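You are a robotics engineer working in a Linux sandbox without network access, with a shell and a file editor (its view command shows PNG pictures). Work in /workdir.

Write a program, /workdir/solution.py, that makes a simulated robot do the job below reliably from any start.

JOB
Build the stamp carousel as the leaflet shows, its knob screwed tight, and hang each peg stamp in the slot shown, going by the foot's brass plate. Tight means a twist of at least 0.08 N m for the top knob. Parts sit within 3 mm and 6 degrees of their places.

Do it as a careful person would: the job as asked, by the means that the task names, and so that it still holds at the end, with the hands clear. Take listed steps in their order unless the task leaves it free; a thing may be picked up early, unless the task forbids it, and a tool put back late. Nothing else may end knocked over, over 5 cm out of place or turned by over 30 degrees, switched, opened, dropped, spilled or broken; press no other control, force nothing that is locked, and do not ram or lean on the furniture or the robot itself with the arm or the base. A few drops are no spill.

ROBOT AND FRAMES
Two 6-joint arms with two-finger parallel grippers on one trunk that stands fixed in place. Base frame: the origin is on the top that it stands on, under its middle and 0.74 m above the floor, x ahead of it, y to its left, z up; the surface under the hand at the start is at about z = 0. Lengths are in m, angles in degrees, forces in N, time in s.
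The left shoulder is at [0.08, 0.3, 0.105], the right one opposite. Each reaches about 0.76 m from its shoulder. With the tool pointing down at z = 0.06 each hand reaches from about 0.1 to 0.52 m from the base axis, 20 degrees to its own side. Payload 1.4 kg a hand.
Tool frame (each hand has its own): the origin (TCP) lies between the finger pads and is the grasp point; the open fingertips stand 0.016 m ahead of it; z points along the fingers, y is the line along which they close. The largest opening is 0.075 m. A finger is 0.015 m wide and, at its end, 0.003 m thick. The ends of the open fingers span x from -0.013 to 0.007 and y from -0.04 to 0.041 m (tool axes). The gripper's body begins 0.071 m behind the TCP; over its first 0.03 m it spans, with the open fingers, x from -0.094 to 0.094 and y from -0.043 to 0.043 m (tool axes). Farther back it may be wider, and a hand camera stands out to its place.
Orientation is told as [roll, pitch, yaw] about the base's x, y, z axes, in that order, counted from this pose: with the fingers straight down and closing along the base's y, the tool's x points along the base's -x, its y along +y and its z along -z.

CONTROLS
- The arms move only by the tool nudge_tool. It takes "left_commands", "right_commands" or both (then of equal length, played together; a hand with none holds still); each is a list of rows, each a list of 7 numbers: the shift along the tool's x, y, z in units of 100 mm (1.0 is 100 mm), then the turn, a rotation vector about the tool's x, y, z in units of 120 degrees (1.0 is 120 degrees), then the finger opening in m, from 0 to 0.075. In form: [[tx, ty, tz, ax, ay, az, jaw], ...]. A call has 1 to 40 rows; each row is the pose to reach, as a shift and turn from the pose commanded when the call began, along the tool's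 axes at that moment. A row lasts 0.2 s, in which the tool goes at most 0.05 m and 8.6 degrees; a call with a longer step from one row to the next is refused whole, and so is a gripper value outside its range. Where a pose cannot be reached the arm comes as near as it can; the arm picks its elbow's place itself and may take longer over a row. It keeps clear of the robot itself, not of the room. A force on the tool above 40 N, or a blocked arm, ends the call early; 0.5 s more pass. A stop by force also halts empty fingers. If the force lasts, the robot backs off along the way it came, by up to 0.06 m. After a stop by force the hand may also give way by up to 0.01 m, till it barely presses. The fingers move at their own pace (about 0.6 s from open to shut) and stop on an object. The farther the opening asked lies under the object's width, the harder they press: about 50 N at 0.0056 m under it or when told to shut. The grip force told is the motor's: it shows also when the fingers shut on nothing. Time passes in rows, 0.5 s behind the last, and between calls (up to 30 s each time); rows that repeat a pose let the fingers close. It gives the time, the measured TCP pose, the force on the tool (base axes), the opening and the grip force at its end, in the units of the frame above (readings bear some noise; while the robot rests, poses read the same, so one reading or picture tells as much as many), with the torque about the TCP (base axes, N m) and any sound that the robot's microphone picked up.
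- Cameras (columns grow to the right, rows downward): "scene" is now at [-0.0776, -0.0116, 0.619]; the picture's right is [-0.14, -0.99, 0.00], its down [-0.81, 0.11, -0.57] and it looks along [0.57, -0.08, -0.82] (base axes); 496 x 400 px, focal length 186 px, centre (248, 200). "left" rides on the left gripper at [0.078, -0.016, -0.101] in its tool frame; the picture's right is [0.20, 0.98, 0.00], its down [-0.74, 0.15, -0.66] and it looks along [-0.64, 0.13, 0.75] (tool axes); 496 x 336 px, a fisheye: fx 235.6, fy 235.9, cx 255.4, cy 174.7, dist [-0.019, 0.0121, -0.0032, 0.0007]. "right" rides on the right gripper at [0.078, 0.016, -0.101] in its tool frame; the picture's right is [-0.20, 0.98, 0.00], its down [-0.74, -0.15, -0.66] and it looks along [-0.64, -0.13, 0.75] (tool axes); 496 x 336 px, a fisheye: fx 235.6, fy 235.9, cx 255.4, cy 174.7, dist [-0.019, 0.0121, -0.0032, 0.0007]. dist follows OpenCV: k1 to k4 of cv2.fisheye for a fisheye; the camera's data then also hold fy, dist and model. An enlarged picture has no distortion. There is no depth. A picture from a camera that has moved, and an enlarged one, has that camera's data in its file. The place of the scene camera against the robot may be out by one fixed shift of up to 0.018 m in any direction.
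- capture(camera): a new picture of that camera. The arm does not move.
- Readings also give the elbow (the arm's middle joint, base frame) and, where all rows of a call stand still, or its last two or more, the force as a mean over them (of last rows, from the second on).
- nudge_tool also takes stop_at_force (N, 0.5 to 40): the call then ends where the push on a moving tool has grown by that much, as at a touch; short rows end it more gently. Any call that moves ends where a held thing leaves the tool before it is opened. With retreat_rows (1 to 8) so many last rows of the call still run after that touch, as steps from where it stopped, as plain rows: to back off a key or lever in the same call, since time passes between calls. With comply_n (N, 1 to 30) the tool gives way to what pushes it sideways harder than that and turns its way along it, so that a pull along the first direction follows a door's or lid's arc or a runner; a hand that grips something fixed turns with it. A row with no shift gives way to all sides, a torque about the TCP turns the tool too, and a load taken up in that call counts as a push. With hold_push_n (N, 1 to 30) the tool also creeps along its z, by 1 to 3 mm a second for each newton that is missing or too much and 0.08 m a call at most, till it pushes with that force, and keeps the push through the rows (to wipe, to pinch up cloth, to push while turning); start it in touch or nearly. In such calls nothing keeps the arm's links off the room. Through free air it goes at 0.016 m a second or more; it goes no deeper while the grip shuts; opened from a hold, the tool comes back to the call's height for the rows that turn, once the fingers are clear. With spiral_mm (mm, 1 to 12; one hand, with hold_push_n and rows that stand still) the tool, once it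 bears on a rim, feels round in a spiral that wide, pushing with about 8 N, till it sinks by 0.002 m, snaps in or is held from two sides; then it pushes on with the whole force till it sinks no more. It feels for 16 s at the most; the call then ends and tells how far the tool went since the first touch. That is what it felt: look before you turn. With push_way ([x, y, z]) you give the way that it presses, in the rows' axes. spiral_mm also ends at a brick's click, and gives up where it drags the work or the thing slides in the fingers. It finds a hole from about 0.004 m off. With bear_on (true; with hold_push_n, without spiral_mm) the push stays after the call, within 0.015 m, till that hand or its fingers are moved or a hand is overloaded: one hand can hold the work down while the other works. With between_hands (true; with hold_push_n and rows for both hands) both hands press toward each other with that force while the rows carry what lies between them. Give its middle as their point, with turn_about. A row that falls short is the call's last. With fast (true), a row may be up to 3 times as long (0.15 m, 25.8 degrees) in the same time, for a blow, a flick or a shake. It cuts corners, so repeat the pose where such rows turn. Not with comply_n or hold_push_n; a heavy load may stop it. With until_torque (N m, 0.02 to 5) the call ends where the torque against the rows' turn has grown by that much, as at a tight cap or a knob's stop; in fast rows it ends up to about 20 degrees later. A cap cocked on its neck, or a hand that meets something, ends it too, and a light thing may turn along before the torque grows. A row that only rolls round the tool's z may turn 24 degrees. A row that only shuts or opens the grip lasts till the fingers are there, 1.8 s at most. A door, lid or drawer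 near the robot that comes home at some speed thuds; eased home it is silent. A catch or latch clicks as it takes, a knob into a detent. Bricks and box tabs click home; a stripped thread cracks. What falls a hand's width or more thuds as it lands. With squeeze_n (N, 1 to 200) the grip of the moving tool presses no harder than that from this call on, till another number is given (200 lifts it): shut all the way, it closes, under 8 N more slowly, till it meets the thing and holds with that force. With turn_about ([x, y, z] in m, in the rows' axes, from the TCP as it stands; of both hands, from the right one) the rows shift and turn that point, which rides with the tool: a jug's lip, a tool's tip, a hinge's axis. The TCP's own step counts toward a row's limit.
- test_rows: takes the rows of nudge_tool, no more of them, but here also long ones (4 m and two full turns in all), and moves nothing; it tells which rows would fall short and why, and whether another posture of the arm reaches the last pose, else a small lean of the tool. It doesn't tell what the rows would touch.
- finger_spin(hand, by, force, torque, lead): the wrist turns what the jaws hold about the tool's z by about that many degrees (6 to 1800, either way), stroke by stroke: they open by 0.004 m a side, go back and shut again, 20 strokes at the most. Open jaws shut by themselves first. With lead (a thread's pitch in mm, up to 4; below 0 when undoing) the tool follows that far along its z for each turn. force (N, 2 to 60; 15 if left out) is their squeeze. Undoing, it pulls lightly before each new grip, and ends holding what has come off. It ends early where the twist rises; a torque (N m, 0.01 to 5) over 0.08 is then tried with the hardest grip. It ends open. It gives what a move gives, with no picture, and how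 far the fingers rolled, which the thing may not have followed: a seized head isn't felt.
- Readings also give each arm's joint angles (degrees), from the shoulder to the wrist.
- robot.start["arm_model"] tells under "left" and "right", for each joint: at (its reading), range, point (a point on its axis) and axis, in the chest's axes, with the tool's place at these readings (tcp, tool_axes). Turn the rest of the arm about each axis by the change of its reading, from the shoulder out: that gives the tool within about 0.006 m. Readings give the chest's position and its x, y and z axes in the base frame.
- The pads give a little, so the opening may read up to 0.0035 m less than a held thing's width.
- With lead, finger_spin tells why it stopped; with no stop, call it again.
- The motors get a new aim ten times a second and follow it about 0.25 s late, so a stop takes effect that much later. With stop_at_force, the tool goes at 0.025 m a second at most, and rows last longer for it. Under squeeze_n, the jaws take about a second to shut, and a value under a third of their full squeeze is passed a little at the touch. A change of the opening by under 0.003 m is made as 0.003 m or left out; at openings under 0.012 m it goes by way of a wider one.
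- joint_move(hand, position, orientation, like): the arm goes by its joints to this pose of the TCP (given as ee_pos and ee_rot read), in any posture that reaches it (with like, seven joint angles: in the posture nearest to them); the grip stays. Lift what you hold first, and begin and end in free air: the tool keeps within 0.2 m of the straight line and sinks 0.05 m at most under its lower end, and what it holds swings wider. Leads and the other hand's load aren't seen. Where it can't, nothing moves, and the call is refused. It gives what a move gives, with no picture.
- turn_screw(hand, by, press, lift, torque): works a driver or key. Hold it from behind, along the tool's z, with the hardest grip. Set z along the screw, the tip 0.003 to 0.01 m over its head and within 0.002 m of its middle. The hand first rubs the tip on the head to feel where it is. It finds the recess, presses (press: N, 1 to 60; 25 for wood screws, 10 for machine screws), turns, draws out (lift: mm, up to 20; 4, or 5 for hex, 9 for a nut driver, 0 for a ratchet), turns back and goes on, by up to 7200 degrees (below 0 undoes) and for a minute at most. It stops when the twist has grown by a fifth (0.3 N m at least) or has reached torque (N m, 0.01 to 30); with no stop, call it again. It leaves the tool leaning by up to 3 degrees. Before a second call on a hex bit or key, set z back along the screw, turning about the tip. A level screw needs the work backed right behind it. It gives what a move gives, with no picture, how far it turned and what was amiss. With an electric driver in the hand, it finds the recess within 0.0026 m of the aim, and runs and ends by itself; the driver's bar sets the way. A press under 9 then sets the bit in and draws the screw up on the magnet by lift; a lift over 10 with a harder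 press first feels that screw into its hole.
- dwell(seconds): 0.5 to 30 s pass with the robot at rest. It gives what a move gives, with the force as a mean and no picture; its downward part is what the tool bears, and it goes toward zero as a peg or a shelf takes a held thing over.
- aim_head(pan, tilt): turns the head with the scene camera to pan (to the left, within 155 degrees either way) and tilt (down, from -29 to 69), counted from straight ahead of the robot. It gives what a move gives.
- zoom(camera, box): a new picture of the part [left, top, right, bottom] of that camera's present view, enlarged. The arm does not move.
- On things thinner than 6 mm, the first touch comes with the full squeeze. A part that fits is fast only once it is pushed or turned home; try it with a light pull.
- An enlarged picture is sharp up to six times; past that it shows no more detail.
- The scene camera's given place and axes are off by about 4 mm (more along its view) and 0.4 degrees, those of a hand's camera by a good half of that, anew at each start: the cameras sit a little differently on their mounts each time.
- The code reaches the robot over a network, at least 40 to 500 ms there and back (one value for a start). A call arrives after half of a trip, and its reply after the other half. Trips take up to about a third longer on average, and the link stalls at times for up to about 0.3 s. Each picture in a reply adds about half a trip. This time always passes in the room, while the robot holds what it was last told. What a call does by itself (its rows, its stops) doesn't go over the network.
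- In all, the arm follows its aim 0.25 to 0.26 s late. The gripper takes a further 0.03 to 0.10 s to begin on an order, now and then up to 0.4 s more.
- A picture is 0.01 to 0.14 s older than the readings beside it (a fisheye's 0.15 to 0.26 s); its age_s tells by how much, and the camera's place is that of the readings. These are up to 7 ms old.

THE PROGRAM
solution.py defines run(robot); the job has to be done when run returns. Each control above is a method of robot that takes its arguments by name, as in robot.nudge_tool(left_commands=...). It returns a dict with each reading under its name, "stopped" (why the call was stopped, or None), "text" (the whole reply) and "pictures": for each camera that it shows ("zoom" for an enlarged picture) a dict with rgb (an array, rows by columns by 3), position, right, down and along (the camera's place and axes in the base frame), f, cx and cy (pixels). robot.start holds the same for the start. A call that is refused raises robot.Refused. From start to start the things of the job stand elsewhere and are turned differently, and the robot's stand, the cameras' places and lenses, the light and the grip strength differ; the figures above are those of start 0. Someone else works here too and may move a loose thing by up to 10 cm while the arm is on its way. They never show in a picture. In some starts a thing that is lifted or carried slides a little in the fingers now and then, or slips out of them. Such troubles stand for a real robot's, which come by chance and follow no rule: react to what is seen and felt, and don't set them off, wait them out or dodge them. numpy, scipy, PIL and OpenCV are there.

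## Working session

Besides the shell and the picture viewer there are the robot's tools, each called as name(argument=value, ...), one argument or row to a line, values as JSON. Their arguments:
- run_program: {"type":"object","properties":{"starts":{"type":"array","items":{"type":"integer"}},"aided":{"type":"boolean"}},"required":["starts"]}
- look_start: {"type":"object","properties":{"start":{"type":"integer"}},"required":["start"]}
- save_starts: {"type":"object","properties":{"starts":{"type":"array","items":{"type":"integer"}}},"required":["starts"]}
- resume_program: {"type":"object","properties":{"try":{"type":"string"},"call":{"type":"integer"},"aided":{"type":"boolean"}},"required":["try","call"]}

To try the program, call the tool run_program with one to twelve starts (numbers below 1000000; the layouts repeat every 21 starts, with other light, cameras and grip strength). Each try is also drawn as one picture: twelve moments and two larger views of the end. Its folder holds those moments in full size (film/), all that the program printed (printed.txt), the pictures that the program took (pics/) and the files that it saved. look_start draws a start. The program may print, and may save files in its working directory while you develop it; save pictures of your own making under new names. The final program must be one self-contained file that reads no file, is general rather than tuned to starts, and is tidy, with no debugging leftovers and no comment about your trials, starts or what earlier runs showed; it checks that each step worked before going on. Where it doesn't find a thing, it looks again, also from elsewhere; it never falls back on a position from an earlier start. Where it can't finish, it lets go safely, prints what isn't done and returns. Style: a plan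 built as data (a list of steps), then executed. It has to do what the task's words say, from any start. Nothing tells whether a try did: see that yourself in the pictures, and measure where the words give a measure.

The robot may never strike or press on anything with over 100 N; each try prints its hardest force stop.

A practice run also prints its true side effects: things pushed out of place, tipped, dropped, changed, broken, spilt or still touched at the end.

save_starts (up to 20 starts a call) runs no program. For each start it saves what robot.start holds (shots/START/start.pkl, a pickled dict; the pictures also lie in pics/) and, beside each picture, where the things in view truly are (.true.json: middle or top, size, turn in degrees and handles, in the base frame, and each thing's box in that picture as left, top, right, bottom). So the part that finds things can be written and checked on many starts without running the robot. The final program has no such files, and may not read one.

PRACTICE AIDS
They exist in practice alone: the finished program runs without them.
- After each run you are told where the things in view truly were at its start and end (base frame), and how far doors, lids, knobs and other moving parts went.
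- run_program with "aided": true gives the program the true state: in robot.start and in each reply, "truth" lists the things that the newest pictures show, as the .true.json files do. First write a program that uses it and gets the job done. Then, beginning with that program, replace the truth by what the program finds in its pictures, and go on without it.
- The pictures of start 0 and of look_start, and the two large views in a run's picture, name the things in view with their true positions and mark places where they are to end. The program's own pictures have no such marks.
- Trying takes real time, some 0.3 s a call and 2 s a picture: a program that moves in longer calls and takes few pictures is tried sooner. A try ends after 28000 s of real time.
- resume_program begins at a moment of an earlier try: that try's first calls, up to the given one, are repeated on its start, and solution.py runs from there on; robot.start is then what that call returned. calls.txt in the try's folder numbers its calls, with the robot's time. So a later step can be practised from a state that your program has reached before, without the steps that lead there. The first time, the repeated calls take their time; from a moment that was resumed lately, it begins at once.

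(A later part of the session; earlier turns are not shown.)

```bash
cd /workdir && cat src/i_space.py src/j_grips.py
```

```text
# ---------------------------------------------------------------- room to move

def finger_points():
    z, back, thick = np.array(FINGER_SECTIONS[::-1], float).T
    points = []
    for depth in (16, 12, 8, 3, -3, -10, -18, -27, -36, -45, -54, -62):
        rear = np.interp(depth, z, back)
        for x in np.linspace(rear, 7, int(np.clip((7 - rear) / 5, 3, 9))):
            points += [[x, 0, depth, 0], [x, np.interp(depth, z, thick), depth, 0]]
    return np.array(points) * MM


def palm_balls(side):
    balls = [[x, y, -68, 6] for x in np.linspace(-88, 1, 10) for y in np.linspace(-37, 37, 8)]
    balls += [[x, y, -82, 13] for x in np.linspace(-81, -6, 5) for y in (-30, 0, 30)]
    balls += [[-44, 0, z, 32] for z in (-110, -140, -170)] + [[-84, 0, -102, 19]]
    balls += [[-16 + 88 * t, -16 * side * t, -123 + 7 * t, 8] for t in np.linspace(0, 1, 9)] + [[88, -18 * side, -112, 20]]
    return np.array(balls) * MM


def cylinders_of(part):
    """Upright cylinders around the part's pieces: height of the middle, radius, half height."""
    rows = []
    for piece in part.shape:
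        if piece.kind != 'mark':
            top = piece.points[:, 2].max()
            bottom = piece.points[:, 2].min() - piece.thickness
            rows.append([(top + bottom) / 2, np.hypot(*piece.points[:, :2].T).max(), (top - bottom) / 2])
    return np.array(rows)


def skin_points(part):
    """Points on the part's surface, as balls of no size."""
    rings = [circle(radius, middle + up * half, int(12 + radius / 0.002)) for middle, radius, half in cylinders_of(part) for up in (-1, 0, 1)]
    return np.pad(np.vstack(rings), ((0, 0), (0, 1)))


FLIGHT_FLOOR, SPINDLE_TOP = 62 * MM, DIM['foot']['z3'] * MM
FINGER_POINTS = finger_points()
PALM_BALLS = {side: palm_balls(side) for side in (1, -1)}
# The robot's mast, and the columns and base plates of its arms: middle, axis, radius, half height.
FIXTURES = [[0, 0, 0.35, 0, 0, 1, 0.065, 0.35]] + [row for y in (0.3, -0.3) for row in ([0.06, y, 0.04, 0, 0, 1, 0.055, 0.04], [0.06, y, 0.005, 0, 1, 0, 0.058, 0.124])]


def placed(balls, pose):
    return np.c_[pose(balls[:, :3]), balls[:, 3]]


def hand_balls(arm, opening, load=None):
    """Balls (x, y, z, radius) in the tool's frame for a hand and its load (part, pose in the hand)."""
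    finger = FINGER_POINTS + [0, opening / 2, 0, 0]
    balls = [finger, finger * [1, -1, 1, 1], PALM_BALLS[arm.side]]
    if load:
        balls.append(placed(skin_points(load[0]), load[1]))
    return np.vstack(balls)


def elbow_room(arm, q, balls):
    """How far a hand stays out of the zones round its own upper arm and the other shoulder, which the robot does not enter."""
    tool, joints, _ = arm.chain(q)
    points, way = tool(balls[:, :3]), unit(joints[2] - joints[1])
    along = ((points - joints[1]) @ way).clip(0, UPPER_ARM)
    own = np.linalg.norm(points - joints[1] - along[:, None] * way, axis=1) - np.interp(along, (0, 0.04), (0.048, 0.04))
    other = np.linalg.norm(points - vec(0.08, -0.3 * arm.side, 0.105), axis=1) - 0.055
    return min((np.minimum(own, other) - balls[:, 3]).min(), 0.03)


class Space:
    """The things that a hand has to keep clear of: other things on the table, the robot's fixed parts, the job's parts, and further `balls`."""

    def __init__(self, world, without=(), balls=()):
        frames, rows, self.owners = world.frames(world.belief.x), list(FIXTURES), [None] * (2 + len(FIXTURES))
        for part in world.parts.values():
            if part.known and part not in without and not part.held:
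                pose = frames[part][0]
                rows += [[*pose(middle * UP), *pose.axis, radius, half] for middle, radius, half in cylinders_of(part)]
                self.owners += [part] * len(cylinders_of(part))
        self.rows = np.array(rows + [[*ball[:3], *UP, ball[3], ball[3]] for ball in balls])
        self.clutter, self.fence = world.clutter, world.fence
        self.floor = FLIGHT_FLOOR if world.foot.known else SPINDLE_TOP + 0.025

    def gaps(self, pose, balls):
        """The distance of the balls from the table, from the clutter and from each other thing, up to 3 cm."""
        points, radii = pose(balls[:, :3]), balls[:, 3:]
        size = np.hypot(self.rows[:, 6], self.rows[:, 7])[:, None] + 0.03
        near = np.all((self.rows[:, :3] + size > (points - radii).min(0)) & (self.rows[:, :3] - size < (points + radii).max(0)), 1)
        middle, axis, (radius, half) = self.rows[near, :3], self.rows[near, 3:6], self.rows[near, 6:].T
        along = points @ axis.T - np.sum(middle * axis, 1)
        square_distance = np.sum(points ** 2, 1)[:, None] - 2 * points @ middle.T + np.sum(middle ** 2, 1)
        side, end = np.sqrt(np.maximum(square_distance - along ** 2, 0)) - radius, np.abs(along) - half
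        distance = np.minimum(np.maximum(side, end), 0) + np.hypot(np.maximum(side, 0), np.maximum(end, 0))
        gaps = np.full(len(self.rows), 0.03)
        gaps[near] = (distance - radii).min(0)
        clutter = min((((points @ faces[:, :3].T + faces[:, 3]).max(1, keepdims=True) - radii).min() for faces in self.clutter), default=1)
        return np.minimum(np.r_[(points[:, 2:] - radii).min(), clutter, gaps], 0.03)

    def room(self, arm, pose, balls):
        """The gaps of an arm's hand, followed by that to the robot's own arms."""
        return np.r_[self.gaps(pose, balls), elbow_room(arm, arm.joints_for(pose), balls)]

    def neighbours(self, poses, balls, within):
        """The loose parts that come this near to the balls at any of these poses, the nearest first."""
        gaps = np.min([self.gaps(pose, balls) for pose in poses], 0)
        near = dict.fromkeys(self.owners[k] for k in np.argsort(gaps) if gaps[k] < within)
        return [part for part in near if part and part.loose and part.name != 'foot']

    def screening(self, eye, point):
        """How much stands in the line of sight: 0 for nothing, 1 or more for each thing that blocks it."""
        sight = np.pad(np.linspace(eye, point, 30), ((0, 0), (0, 1)))
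        return float(np.sum(np.maximum(0, 1 - self.gaps(Pose(), sight)[1:] / 0.012)))

    def outreach(self, pose, balls):
        """How far low parts of the hand stand out of the area where the parts were laid out."""
        points = pose(balls[:, :3])
        beyond = (points[:, :2] @ self.fence[:, :2].T + self.fence[:, 2]).max(1) + balls[:, 3]
        return float((beyond - 0.3 * (points[:, 2] - balls[:, 3])).max())


def fence_around(points):
    """The sides (normal, offset) of the smallest box along the base's axes that holds these places."""
    low, high = np.min(points, 0), np.max(points, 0)
    return np.array([[1, 0, -high[0]], [0, 1, -high[1]], [-1, 0, 0.0], [0, -1, low[1]]])


def line(a, b, step=0.012):
    """Poses from a to b, without a."""
    twist = a.twist_to(b)
    count = int(np.ceil(max(norm(twist[:3]) / step, norm(twist[3:]) / (5 * DEG), 1)))
    return [a.nudged(twist * (k + 1) / count) for k in range(count)]


def swing(arm, a, b):
    """Tool poses on the way between two sets of joint angles, without the first."""
    count = int(np.ceil(max(np.abs(b - a).max() / (4 * DEG), norm(arm.pose_at(a).p - arm.pose_at(b).p) / 0.012, 1)))
    return [arm.pose_at(a + (b - a) * (k + 1) / count) for k in range(count)]


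def raised(arm, pose, height):
    """Joint angles for this pose lifted to a height, drawn away from the nearer shoulder, and leaning out as far as that takes."""
    rise, away = max(0, height - pose.p[2]), (pose.p - arm.shoulder * [1, arm.side * np.sign(pose.p[1]), 1]) * [1, 1, 0]
    top = pose.p + rise * UP + np.clip(0.17 - norm(away), 0, 2 * rise) * unit(away)
    across = np.cross(unit((top - arm.shoulder) * [1, 1, 0]), UP)
    for lean in np.arange(0, 61, 4) * DEG:
        q = arm.joints_for(Pose(top, rot(across * lean) @ pose.R))
        if joint_margin(q) > (3 * DEG if rise else 0):
            return q
    return None


def route(space, arm, start, goal, balls):
    """The lowest way from one pose to another that keeps well clear of everything, or None."""
    first, last = arm.joints_for(start), arm.joints_for(goal)
    if first is None or joint_margin(last) < 0:
        return None
    ends = [(pose.p, space.room(arm, pose, balls)) for pose in (start, goal)]
    best, best_slack, tops = None, -0.008, [first, last]
    lowest = min(max(pose.p[2], pose.p[2] + space.floor - (pose(balls[:, :3])[:, 2] - balls[:, 3]).min()) for pose in (start, goal))
    for height in np.arange(lowest, max(0.3, lowest, start.p[2], goal.p[2]) + 0.01, 0.015):
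        tops = [top if q is None else q for top, q in zip(tops, (raised(arm, start, height), raised(arm, goal, height)))]
        corners = [first, *tops, last]
        legs = [swing(arm, a, b) for a, b in zip(corners, corners[1:]) if norm(a - b) > 1e-4]
        slack = 0.0
        for pose in (pose for leg in legs for pose in leg):
            wanted = np.min([gaps - 0.002 + 0.1 * norm(pose.p - p) for p, gaps in ends], 0).clip(None, 0.016)
            gaps = space.room(arm, pose, balls)
            slack = min(slack, (gaps - wanted).min() if np.all(gaps > wanted.clip(None, 0.004)) else -1)
            if slack < best_slack:
                break
        if slack == 0:
            return legs
        if slack > best_slack:
            best, best_slack = legs, slack
    return best
# ---------------------------------------------------------------- choosing how to hold a part

FINGER_END, PAD, HOVER, STROKE = vec(2, 0, 16) * MM, vec(1, 0, 11) * MM, 40 * MM, 100 * DEG
SPINS, PUSH, STAND_OFF = np.arange(36) * 10 * DEG, 42 * MM, 14 * MM
# For each kind of part: its width where it is held, and how far above its underside the fingers end.
HOLD = dict(collar=(26, 1.0), sleeve=(20.6, 23), lwheel=(23.6, 6), swheel=(23.6, 6), knob=(26.2, 9), lstamp=(19.8, 35.5), sstamp=(17.2, 30))
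# For a part that lies on its side: its width and the distance from its underside at the places where it can be held.
HOLD_ACROSS = dict(collar=[(26, 1)], sleeve=[(20.6, 7), (20.6, 28)], knob=[(25.8, 7), (25.8, 15)],
                   lstamp=[(27.8, 7), (19.8, 41)], sstamp=[(20, 5), (17.2, 35)])


class Grip:
    """One arm's way to hold a part; `on_part` is the tool's pose in the part's frame."""

    def __init__(self, arm, part, on_part, width):
        self.arm, self.part, self.on_part = arm, part, on_part
        self.height, self.pivot, self.tilt = on_part(FINGER_END)[2], on_part(PAD)[2], angle_between(on_part.axis, -UP)
        self.width, self.wide, self.ajar = width, width + 0.015, width + 0.009
        self.from_above, self.by_ends = self.tilt < 46 * DEG, abs(on_part.R[2, 1]) > 0.7
        self.hover = max(HOVER, FLIGHT_FLOOR - (self.height if self.from_above else 0.005))

    def tool(self, pose, spin):
        """The tool's pose for the part at `pose`, turned by `spin` about the part's axis."""
        return pose @ Pose(R=rot_z(spin)) @ self.on_part

    def spin_on(self, pose):
        """The spin that the hand now has on the part at `pose`."""
        return rotvec(self.tool(pose, 0).R.T @ self.arm.pose.R) @ self.on_part.R[2]

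    def arc(self, pose, first, last):
        """Tool poses from one spin to another, the short way round."""
        return [self.tool(pose, first + wrap(last - first) * share) for share in np.linspace(0, 1, 21)[1:]]


def grip_from_above(arm, part, tilt):
    width, height = vec(*HOLD[part.kind]) * MM
    height += max(5 * MM * np.sin(tilt), -9 * MM * np.sin(tilt))
    return Grip(arm, part, Pose(height * UP, tool_axes(0, tilt)) @ Pose(-FINGER_END), width)


def grips_on_table(arm, part, pose, tilts):
    """The grips on a part as it stands, leans or lies. The last two are held across, or a lying one by its two ends."""
    if abs(pose.axis[2]) > 0.95:
        grips = [grip_from_above(arm, part, tilt * DEG) for tilt in tilts]
        return grips if upright(pose) else [Grip(arm, part, on_its_head(part) @ grip.on_part, grip.width) for grip in grips]
    holds = [(width * MM, along * MM, 0) for width, along in HOLD_ACROSS.get(part.kind, ())]
    holds += [(2 * part.middle, part.middle, np.pi / 2)] * int(abs(pose.axis[2]) < 0.3)
    return [Grip(arm, part, pose.inverse() @ Pose(pose(along * UP), tool_axes(yaw + way, tilt * DEG)) @ Pose(-PAD), width)
            for width, along, way in holds for yaw in azimuth(pose.axis) + vec(0, np.pi) for tilt in (-24, -15, -4, 8, 20, 32, 42)]


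def spins_on_table(pose):
    return SPINS if abs(pose.axis[2]) > 0.95 else SPINS[:1]


def unease(arm, checks):
    """The cost of a move [(space, tool pose, balls)]: nearness to things, limits, and poses that went wrong."""
    margin, strain, reach, gaps, palm = np.pi, 0.0, 0.0, {}, PALM_BALLS[arm.side]
    for _, pose, _ in checks:
        q = arm.joints_for(pose)
        margin = min(margin, joint_margin(q))
        if margin < 2.5 * DEG or spare_reach(q) < 12 * MM or (pose(palm[:, :3])[:, 2] - palm[:, 3]).min() < 10 * MM:
            return np.inf
        stretch = max(0, 0.06 - spare_reach(q))
        strain = max(strain, ((q[4] - np.pi / 2) / (50 * DEG)) ** 2 + (q[5] / (100 * DEG)) ** 2 + (stretch / 0.015) ** 2)
    for space, pose, balls in checks:
        gaps[space] = np.minimum(gaps.get(space, 1.0), space.room(arm, pose, balls)[1:])
        if gaps[space].min() < 0.8 * MM:
            return np.inf
        reach = max(reach, space.outreach(pose, balls))
    crowding = sum(np.sum((np.maximum(0, 12 - gap / MM) / 3.5) ** 2) for gap in gaps.values())
    repeats = sum(5 * np.exp(-(norm(twist[3:]) / (25 * DEG)) ** 2 - (norm(twist[:2]) / 0.05) ** 2) for twist in map(pose.twist_to, arm.mishaps))
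    return crowding + repeats + (max(0, 12 - margin / DEG) / 4) ** 2 + (max(0, reach / MM - 15) / 10) ** 2 + 0.5 * strain


class Pick:
    """A way to take a part: the grip, its spin about the part, and a sideways shift before the lift.

    `cost` is that of the whole move, `crowding` that of the taking alone.
    """

    def __init__(self, cost, crowding, grip, spin, way_out):
        self.cost, self.crowding, self.grip, self.spin, self.way_out = cost, crowding, grip, spin, way_out


def way_out(world, part, space):
    """A sideways shift after which the part can be lifted straight up."""
    pose, skin = world.pose(part), skin_points(part)
    away = unit((pose.p - world.pose(world.foot).p) * [1, 1, 0])
    shifts = [0 * UP] + [length * rot_z(angle * DEG) @ away for length in (0.008, 0.016, 0.028) for angle in (0, 40, -40) if not caught(pose)]
    room = [min(space.gaps(pose.shifted(shift + up * UP), skin)[1:].min() for up in (0.003, 0.02, HOVER, 0.06)) for shift in shifts]
    return shifts[int(np.argmax(np.minimum(room, 0.005)))]


def choose_pick(world, part, seat, arms):
    """The easiest way to take the part from the table so that it can go to its seat, or None."""
    space, pose, best = Space(world, [part]), world.pose(part), Pick(1e3, 0, None, 0, 0 * UP)
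    out, spins = way_out(world, part, space), spins_on_table(pose)
    for arm in arms:
        for grip in grips_on_table(arm, part, pose, seat.tilts):
            spread, shut = hand_balls(arm, grip.wide), hand_balls(arm, grip.width)
            tools = [grip.tool(pose, spin) for spin in spins]
            picks = np.array([unease(arm, [(space, tool.shifted(up * UP), spread) for up in (0, 0.012, 0.025, grip.hover)]
                                     + [(space, tool.shifted(out + up * UP), shut) for up in ((0.003, HOVER) if out.any() else ())])
                              for tool in tools])
            price = seat.price(grip) if picks.min() < best.cost else np.inf
            if picks.min() + price < best.cost:
                screening = vec(*(space.screening(tool(arm.mount.p) + 0.016 * UP, pose(grip.pivot * UP)) for tool in tools))
                costs = (picks + 2 * screening)[:, None] + [seat.cost(grip, spin) for spin in seat.spins] + price
                if part.keyed:
                    costs[np.abs(wrap(spins[:, None] - seat.spins, np.pi / 2)) > DEG] = np.inf
                if costs.min() < best.cost:
                    k = costs.min(1).argmin()
                    best = Pick(costs.min(), picks[k], grip, spins[k], out)
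    return best if best.grip else None


def choose_turn(seat, grips):
    """The easiest of these grips and its turn at the seat, or None."""
    options = [(seat.price(grip) + seat.cost(grip, turn), grip, turn) for grip in grips for turn in seat.spins[::9 if grip.part.keyed else 1]]
    cost, grip, turn = min(options, key=lambda option: option[0])
    return (grip, turn) if cost < np.inf else None


class Seat:
    """A place for a part: `home` on its `parent`. It tells what a grip costs there, at each of its `spins`."""
    spins, best_tilt = SPINS, 22

    def blockers(self):
        return []

    def price(self, grip):
        """The hand's camera sees best from low down, with the fingers leaning away from it."""
        return ((grip.tilt / DEG - self.best_tilt) / 14) ** 2 + 4 * (grip.on_part.R[2, 0] > 0)


class SpindleSeat(Seat):
    """A place on the spindle, at a height above the table."""
    tilts, best_tilt = (28, 34, 22, 38, 16), 26

    def __init__(self, world, part, height):
        self.parent, self.height, self.home = world.foot, height, Pose(height * UP)
        self.space, self.foot = Space(world, [part]), world.pose(world.foot)
        self.over = self.foot.shifted((SPINDLE_TOP + 0.016) * UP)

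    def landings(self, part):
        """Where a part that falls onto the spindle can come to rest: on its seat, or caught at the top."""
        cocked = [Pose(141 * MM * UP, rot(37 * DEG * level(angle))) @ Pose(-part.middle * UP) for angle in SPINS[::3]]
        return [self.home] + dict(collar=cocked, sleeve=[], knob=[Pose(143 * MM * UP)]).get(part.kind, [Pose(133 * MM * UP)])

    def lowest(self, grip):
        """How far down the hand can take the part before the spindle's top meets the gripper."""
        return max(self.height + 1 * MM, SPINDLE_TOP + 7 * MM - grip.height - 78 * MM / np.cos(min(grip.tilt, 45 * DEG)))

    def price(self, grip):
        return super().price(grip) + ((self.lowest(grip) - self.height) / 0.025) ** 2

    def cost(self, grip, spin):
        balls = hand_balls(grip.arm, grip.ajar)
        return unease(grip.arm, [(self.space, grip.tool(pose, spin), balls) for pose in (self.foot.shifted(self.lowest(grip) * UP), self.over)])


class StudSeat(SpindleSeat):
    """The threaded stud on the spindle's top. A spin is that at which a stroke of the knob begins."""
    tilts = (26, 30, 34, 22)

    def cost(self, grip, spin):
        balls, seated = hand_balls(grip.arm, grip.wide), self.foot @ self.home
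        way = [(seated, spin - STROKE), (seated, spin - STROKE / 2), (seated, spin), (self.over, spin)]
        return unease(grip.arm, [(self.space, grip.tool(*place), balls) for place in way])


class SlotSeat(Seat):
    """A wheel's slot. Its frame is that of a stamp hanging there, with x pointing out of the slot."""
    tilts = (22, 30, 14, 6, 36, -4, -14, -24)

    def __init__(self, world, part, wheel, number):
        slots, first, radius = SLOTS[wheel]
        size, angle = DIM[part.kind], first + number * 2 * np.pi / slots
        self.parent, self.neck = world.parts[wheel], size['z3'] * MM
        self.home = Pose(radius * level(angle) + (DIM[wheel]['t'] * MM - self.neck) * UP, rot_z(angle))
        self.rim = DIM[wheel]['R'] * MM - radius
        self.entry = self.rim + (size['R'] + 4) * MM
        self.wheel, self.skin, self.space = world.pose(self.parent), skin_points(part), Space(world, [part])
        self.axes, self.over = self.wheel.R @ self.home.R, self.wheel @ self.at(0, HOVER)

    def at(self, out, up):
        return self.home @ Pose([out, 0, up])

    def landings(self, part):
        """Where a stamp that falls in the slot can stay hanging."""
        return [self.at(out, 0) for out in vec(0, 6, 12) * MM]

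    def blockers(self):
        """The loose parts that stand in the stamp's way into the slot."""
        return self.space.neighbours([self.wheel @ self.at(self.entry * share, 5 * MM) for share in (0, 0.5, 1)], self.skin, 4 * MM)

    def cost(self, grip, spin):
        """Beside the ease of the move, the camera should look along the slot, and not through the spindle."""
        shut, ajar = hand_balls(grip.arm, grip.width), hand_balls(grip.arm, grip.ajar)
        way = [(0, 0.0025, ajar), (0, 0.015, ajar), (0, HOVER, ajar), (self.entry / 2, 0.005, shut), (self.entry, 0.005, shut), (self.entry, HOVER, shut)]
        tool = grip.tool(Pose(), spin)
        eye = tool(grip.arm.mount.p)
        view = 3 * tool.R[0, 1] ** 2 + 4 * (eye[0] < 0) * np.exp(-(eye[1] / eye[0] * norm(self.home.p[:2]) / 0.014) ** 2)
        return view + unease(grip.arm, [(self.space, grip.tool(self.wheel @ self.at(out, up), spin), balls) for out, up, balls in way])


class TableSeat(Seat):
    """A free place on the table."""
    tilts = (22, 30, 14, 6, 36, -4, -14, -24)

    def __init__(self, space, home):
        self.parent, self.space, self.home, self.spins = None, space, home, spins_on_table(home)

    def price(self, grip):
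        return super().price(grip) if upright(self.home) else 4.0 * grip.by_ends

    def cost(self, grip, spin):
        balls = hand_balls(grip.arm, grip.wide)
        return unease(grip.arm, [(self.space, grip.tool(self.home.shifted(up * UP), spin), balls) for up in (0, 0.02, grip.hover)])


class OtherHand(Seat):
    """The other hand, which takes a toppled part by its upper end on the way to a `seat`."""
    spins, tilts = SPINS[:1], (22, 30, 14)

    def __init__(self, world, part, seat):
        self.world, self.part, self.space = world, part, Space(world, [part])
        grips = [grip_from_above(arm, part, tilt * DEG) for arm in world.arms.values() for tilt in seat.tilts[:3]]
        self.takers = [(min([seat.cost(grip, spin) for spin in seat.spins] + [30]) + seat.price(grip), grip) for grip in grips]

    def meetings(self, held):
        """The ways (cost, grip, spin) in which the other hand gets past the one that has the part."""
        giver = placed(np.vstack([hand_balls(held.arm, opening) for opening in (held.width, held.ajar)]), held.on_part)
        for cost, grip in self.takers:
            balls = np.vstack([hand_balls(grip.arm, opening) for opening in (grip.width, grip.wide)])
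            for spin in SPINS[::3] if grip.arm is not held.arm else ():
                gap = np.inf
                for back in (0, 0.015, HOVER):
                    if gap > 5 * MM:
                        taker = placed(balls, grip.tool(Pose(back * UP), spin))
                        gap = min(gap, (cdist(taker[:, :3], giver[:, :3]) - taker[:, 3:] - giver[:, 3]).min())
                if gap > 5 * MM:
                    yield cost + (max(0, 18 - gap / MM) / 3) ** 2, grip, spin

    def price(self, grip):
        return min((meeting[0] for meeting in self.meetings(grip)), default=np.inf)

    def cost(self, grip, spin):
        return 0.0

    def choose(self, held):
        """Tries places in the air at random. Gives the part's pose, and the other hand's grip and spin, or None."""
        meetings, giver, best, least = sorted(self.meetings(held), key=lambda meeting: meeting[0])[:30], held.arm, None, np.inf
        foot, chance = self.world.pose(self.world.foot).p, np.random.default_rng(0)
        for k in range(12000 * bool(meetings)):
            cost, grip, spin = meetings[k % len(meetings)]
            point = chance.uniform((0.16, -0.16, 0.12), (0.38, 0.16, 0.27))
            yaw, tilt, roll = chance.uniform((-70, 10, -100), (70, 110, 100)) * DEG
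            taker = Pose(point, tool_axes(azimuth(point - grip.arm.shoulder) + yaw, tilt) @ rot_z(roll))
            pose = taker @ grip.tool(Pose(), spin).inverse()
            tool = held.tool(pose, 0)
            cost += (point[2] / 0.12) ** 2 + 4 * np.exp(-(norm((point - foot)[:2]) / 0.11) ** 2)
            apart = giver.side * (tool(-0.2 * UP) - taker(-0.2 * UP))[1]
            if cost < least and apart > 0.12 and joint_margin(giver.solve(tool)) > 8 * DEG and joint_margin(grip.arm.solve(taker)) > 8 * DEG:
                for hand, poses in ((held, [tool]), (grip, [taker, taker.shifted(HOVER * pose.axis)])):
                    balls = hand_balls(hand.arm, hand.wide) + [0, 0, 0, 0.012]
                    cost += unease(hand.arm, [(self.space, place, balls) for place in poses])
                    cost += 20 * (min(self.space.gaps(place, balls)[0] for place in poses) < 0.025)
                if cost < least:
                    best, least = (pose, grip, spin), cost
        return best


def choose_push(world, part):
    """The easiest way to slide the carousel off a part by a tooth of its large wheel: arm, tool pose at the rim, direction. Or None."""
    wheel, built = world.parts['lwheel'], [world.foot] + [other for other in world.parts.values() if other.mounted]
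    hub, skin = world.pose(wheel), np.vstack([placed(skin_points(other), world.pose(other)) for other in built])
    before, touching, after = Space(world), Space(world, [wheel]), Space(world, built + [part])
    options, toward = [], unit((world.pose(part)(part.middle * UP) - hub.p) * [1, 1, 0])
    for way in (level(azimuth(hub.R[:, 0]) + k * np.pi / 4) for k in range(8)):
        if way @ toward < -0.3 and after.gaps(Pose(PUSH * way), skin)[1:].min() > 5 * MM:
            for arm, yaw, tilt in product(world.arms.values(), SPINS, (-10, 5, 20)):
                tool = Pose(hub.p - (DIM['lwheel']['R'] + 4) * MM * way - 6 * MM * UP, tool_axes(yaw, tilt * DEG)) @ Pose(-FINGER_END)
                stops = (before, HOVER * UP - STAND_OFF * way), (before, -STAND_OFF * way), (touching, 0), (after, PUSH * way)
                cost = unease(arm, [(space, tool.shifted(shift), hand_balls(arm, 0)) for space, shift in stops])
                options.append((cost + 20 * way @ toward, arm, tool, way))
    cost, *push = min(options, key=lambda option: option[0], default=[np.inf])
    return push if cost < np.inf else None


def spare_places(world, part, arm, count=3):
    """Roomy places on the table, away from the carousel and within easy reach of the arm, the best first."""
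    space, foot = Space(world, [part]), world.pose(world.foot).p
    places = table_grid(((0.14, 0.49), (-0.28, 0.29)), 0.01).reshape(-1, 3)
    room = (np.linalg.norm(places[:, None, :2] - space.rows[:, :2], axis=2) - space.rows[:, 6]).min(1)
    room = np.minimum(room, np.linalg.norm(places - foot, axis=1) - 0.135) - cylinders_of(part)[:, 1].max()
    stretch = np.abs(np.linalg.norm((places - arm.shoulder)[:, :2], axis=1) - 0.3)
    score = np.where(room > 0.012, np.minimum(room, 0.055) - 0.5 * np.maximum(stretch - 0.06, 0), -np.inf)
    for _ in range(count):
        if score.max() > -np.inf:
            best = places[score.argmax()]
            score[np.linalg.norm(places - best, axis=1) < 0.05] = -np.inf
            yield best
```

```bash
cd /workdir && cat build.py; awk 'length>132 {print FILENAME":"FNR": "length}' src/*.py | wc -l; awk 'length>140 {print FILENAME":"FNR": "$0}' src/*.py; python3 -m pyflakes --version; python3 -m pycodestyle --version
```

```text
import sys,glob
src=[open(f).read().strip('\n') for f in sorted(glob.glob('/workdir/src/*.py'))]
extra=[open(f).read() for f in sys.argv[1:]]
open('/workdir/solution.py','w').write('\n\n\n'.join(src+extra)+'\n')
44
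src/b_shapes.py:50:             Piece('mark', 'brass', [[d['x1'], d['w'], d['h']], [d['x0'], d['w'], d['h']], [d['x0'], -d['w'], d['h']], [d['x1'], -d['w'], d['h']]]),
src/d_match.py:9: BRIGHTNESS = dict(hole=(0.0, 1.0), black=(0.0, 0.36), hub=(0.0, 0.4), finger=(0.0, 0.42), steel=(0.25, 1.6), white=(0.33, 2.0), lit=(0.85, 2.0), grey=(0.36, 0.75),
src/e_belief.py:70:         self.uv, self.normal, X, self.glossy = (np.concatenate([getattr(o, key)[o.free] for o in pieces]) for key in ('uv', 'normal', 'X', 'glossy'))
src/e_belief.py:96:             self.offset[mine], self.merit[mine] = edge_candidates(image, self.uv[mine], self.normal[mine], material, reach, self.depth[mine])
src/e_belief.py:128:     picks = [np.unique(np.linspace(0, len(t.uv) - 1, int(np.clip(t.weight.sum(), 6, 900 / max(len(traces), 6)))).astype(int)) for t in traces]
src/h_find.py:96:             points = np.array([(radius + more) * level(first + k * 2 * np.pi / slots) + 2 * MM * UP for k in range(slots) for more in (0, 0.005, 0.01)])
src/h_find.py:124:         return [ConvexHull(np.vstack([patch, patch + CLUTTER_HEIGHT * UP])).equations for patch in patches if len(patch) * (2 * MM) ** 2 > 0.01]
src/i_space.py:34:     rings = [circle(radius, middle + up * half, int(12 + radius / 0.002)) for middle, radius, half in cylinders_of(part) for up in (-1, 0, 1)]
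src/i_space.py:42: FIXTURES = [[0, 0, 0.35, 0, 0, 1, 0.065, 0.35]] + [row for y in (0.3, -0.3) for row in ([0.06, y, 0.04, 0, 0, 1, 0.055, 0.04], [0.06, y, 0.005, 0, 1, 0, 0.058, 0.124])]
src/i_space.py:69:     """The things that a hand has to keep clear of: other things on the table, the robot's fixed parts, the job's parts, and further `balls`."""
src/j_grips.py:72:     repeats = sum(5 * np.exp(-(norm(twist[3:]) / (25 * DEG)) ** 2 - (norm(twist[:2]) / 0.05) ** 2) for twist in map(pose.twist_to, arm.mishaps))
src/j_grips.py:90:     shifts = [0 * UP] + [length * rot_z(angle * DEG) @ away for length in (0.008, 0.016, 0.028) for angle in (0, 40, -40) if not caught(pose)]
src/j_grips.py:120:     options = [(seat.price(grip) + seat.cost(grip, turn), grip, turn) for grip in grips for turn in seat.spins[::9 if grip.part.keyed else 1]]
src/j_grips.py:160:         return unease(grip.arm, [(self.space, grip.tool(pose, spin), balls) for pose in (self.foot.shifted(self.lowest(grip) * UP), self.over)])
src/j_grips.py:201:         way = [(0, 0.0025, ajar), (0, 0.015, ajar), (0, HOVER, ajar), (self.entry / 2, 0.005, shut), (self.entry, 0.005, shut), (self.entry, HOVER, shut)]
src/j_grips.py:265:             if cost < least and apart > 0.12 and joint_margin(giver.solve(tool)) > 8 * DEG and joint_margin(grip.arm.solve(taker)) > 8 * DEG:
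src/l_look.py:4: LOOKOUTS = ((0.24, 0.22, 0.19, -45, 18), (0.39, 0.18, 0.19, -80, 29), (0.36, 0.09, 0.21, 10, 26), (0.23, 0.02, 0.19, -10, 22), (0.21, 0.12, 0.18, -85, 18))
src/n_plan.py:243:             if job.done and job.seat_kind is SlotSeat and (seen.get(job.part.name) is False or self.off_seat(job.part, job.seat(world, job.part)) > 2.5 * MM):
python3.13: No module named pyflakes
python3.13: No module named pycodestyle
```

```bash
cd /workdir && awk 'length>130 && length<=140 {print FILENAME":"FNR": "$0}' src/*.py; cat ed.py
```

```text
src/b_shapes.py:90: PART_NAMES = ('foot', 'lwheel', 'swheel') + LARGE + ('brown', 'black', 'grey', 'white', 'collar1', 'collar2', 'sleeve1', 'sleeve2', 'knob')
src/c_view.py:14:         x, y = (np.maximum(self.centre, vec(self.width, self.height) - self.centre) + 40) / self.f if self.dist is None else (2.6, 2.6)
src/c_view.py:96:             return (start[:-1], end[:-1]) if np.cross(start - eye, end - eye).sum(0) @ (piece.centre - eye) > 0 else (end[:-1], start[:-1])
src/c_view.py:147:         return (np.abs(offset[:, 2]) < self.piece.half_height) & (np.hypot(offset[:, 0], offset[:, 1]) < self.piece.points[:, 0].max())
src/c_view.py:161:     """Outlines of bodies {name: (shape, pose)}, each with `free` telling which samples are in sight and against another colour."""
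src/d_match.py:8:               white=(1.13, 1.10, 1.05), lit=(1.13, 1.10, 1.05), grey=(0.6, 0.6, 0.61), brown=(0.44, 0.29, 0.20), rubber=(0.56, 0.28, 0.24))
src/d_match.py:44:     """0 to 1: how well a pair of colours suits an edge of this material. Gloss hides the colour at a rim, but not at its `core`."""
src/e_belief.py:77:         self.swellings = np.array([swell * (self.material == material) for material in set(self.material)] + [8 * swell * self.glossy]).T
src/e_belief.py:92:         self.offset, self.merit, self.alien = np.zeros((len(self.uv), 3)), np.zeros((len(self.uv), 3)), np.zeros(len(self.uv), bool)
src/e_belief.py:130:     uv, normal, material = (np.concatenate([getattr(t, key)[k] for t, k in zip(traces, picks)]) for key in ('uv', 'normal', 'material'))
src/e_belief.py:184:         reach = [int(min(3 * t.spread(doubt) + 2, widest - 1) + min(np.median(t.blur) ** 1.5, 2 * np.median(t.blur))) for t in traces]
src/f_arm.py:52:         self.shapes = dict(palm=palm_shape(self.side), finger={s: finger_shape(s) for s in (1, -1)}, rim={s: rim_shape(s) for s in (1, -1)})
src/g_world.py:211:         tiles = [[self.call('zoom', camera='scene', box=[float(v) for v in np.r_[corner + size * [i, j], corner + size * [i + 1, j + 1]]])
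src/g_world.py:238:                     tally = self.fit(sighting, good + [name], self.belief.loosened({**nudged, **slack}), aligned)[2].get(name, Tally())
src/g_world.py:241:             x, P, _ = self.fit(sighting, [name for name in tallies if tallies[name].share > 0.5], self.belief.loosened(nudged), aligned)
src/h_find.py:13:             groups[piece.material] = np.vstack([circle(out * reach, piece.centre[2] + up * piece.half_height, 10) for out, up in rings])
src/h_find.py:61:             faces = dict(wood=('wood', 'rubber'), white=('white' if self.world.parts['grey'].known else 'lit',)).get(material, (material,))
src/h_find.py:84:             if len(best) < count and all(norm(pose(middle) - other(middle)) > 0.02 or pose.axis @ other.axis < 0.8 for other in best):
src/h_find.py:92:             material, sign, points = 'brass', 1, np.array([[x, y, DIM['foot']['h']] for x in (33, 43) for y in (-15, -8, 0, 8, 15)]) * MM
src/h_find.py:127:         """Scores and poses for a part. One that got lost may lie toppled, and on a disc, or have landed at the seat it was bound for."""
src/i_space.py:86:         near = np.all((self.rows[:, :3] + size > (points - radii).min(0)) & (self.rows[:, :3] - size < (points + radii).max(0)), 1)
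src/i_space.py:94:         clutter = min((((points @ faces[:, :3].T + faces[:, 3]).max(1, keepdims=True) - radii).min() for faces in self.clutter), default=1)
src/i_space.py:139:     """Joint angles for this pose lifted to a height, drawn away from the nearer shoulder, and leaning out as far as that takes."""
src/i_space.py:157:     lowest = min(max(pose.p[2], pose.p[2] + space.floor - (pose(balls[:, :3])[:, 2] - balls[:, 3]).min()) for pose in (start, goal))
src/j_grips.py:6: HOLD = dict(collar=(26, 1.0), sleeve=(20.6, 23), lwheel=(23.6, 6), swheel=(23.6, 6), knob=(26.2, 9), lstamp=(19.8, 35.5), sstamp=(17.2, 30))
src/j_grips.py:49:             for width, along, way in holds for yaw in azimuth(pose.axis) + vec(0, np.pi) for tilt in (-24, -15, -4, 8, 20, 32, 42)]
src/j_grips.py:91:     room = [min(space.gaps(pose.shifted(shift + up * UP), skin)[1:].min() for up in (0.003, 0.02, HOVER, 0.06)) for shift in shifts]
src/j_grips.py:104:                                      + [(space, tool.shifted(out + up * UP), shut) for up in ((0.003, HOVER) if out.any() else ())])
src/j_grips.py:196:         return self.space.neighbours([self.wheel @ self.at(self.entry * share, 5 * MM) for share in (0, 0.5, 1)], self.skin, 4 * MM)
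src/j_grips.py:205:         return view + unease(grip.arm, [(self.space, grip.tool(self.wheel @ self.at(out, up), spin), balls) for out, up, balls in way])
src/j_grips.py:220:         return unease(grip.arm, [(self.space, grip.tool(self.home.shifted(up * UP), spin), balls) for up in (0, 0.02, grip.hover)])
src/j_grips.py:276:     """The easiest way to slide the carousel off a part by a tooth of its large wheel: arm, tool pose at the rim, direction. Or None."""
src/j_grips.py:284:                 tool = Pose(hub.p - (DIM['lwheel']['R'] + 4) * MM * way - 6 * MM * UP, tool_axes(yaw, tilt * DEG)) @ Pose(-FINGER_END)
src/l_look.py:21:         self.steady = self.steady - set(missing) | {part for part in refound if norm(world.pose(part).p - part.last_place) < 4 * MM}
src/l_look.py:66:             yield from filter(None, (self.viewpoint(world.pose(world.foot).p + 0.075 * level(angle) + 0.013 * UP) for angle in SPINS[2::4]))
src/m_work.py:143:         """Slides the carousel a little off a part that lies under its rim, with shut fingers. Tells whether there was a way to."""
src/m_work.py:172:         """Lines a part up with the spindle at one height and lowers it toward another, till it stays behind by less than `slack`."""
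src/m_work.py:195:         if lowest < stages[-1] - 4 * MM and self.glide(arm, self.goal(part, world.foot, Pose(lowest * UP), turn), pace=0.008) > 6 * MM:
src/m_work.py:234:         """Takes a stamp along its slot till it meets the end, turns the wheel square to the foot with it, and leaves it hanging."""
src/n_plan.py:95:                 any(map(self.move_to_spare, Space(self.world, [part]).neighbours([self.world.pose(part)], skin_points(part), 0.03)))
src/n_plan.py:147:         """The grip and turn in which a held part goes to its seat, or None. One that is held across first changes hands, as a rule."""
def sub(f,a,b,cnt=1):
    f=f if '/' in f or f.endswith('.py') else __import__('glob').glob(f'/workdir/src/{f}_*.py')[0]
    s=open(f).read(); assert s.count(a)>=1,(f,a); open(f,'w').write(s.replace(a,b,cnt))
```

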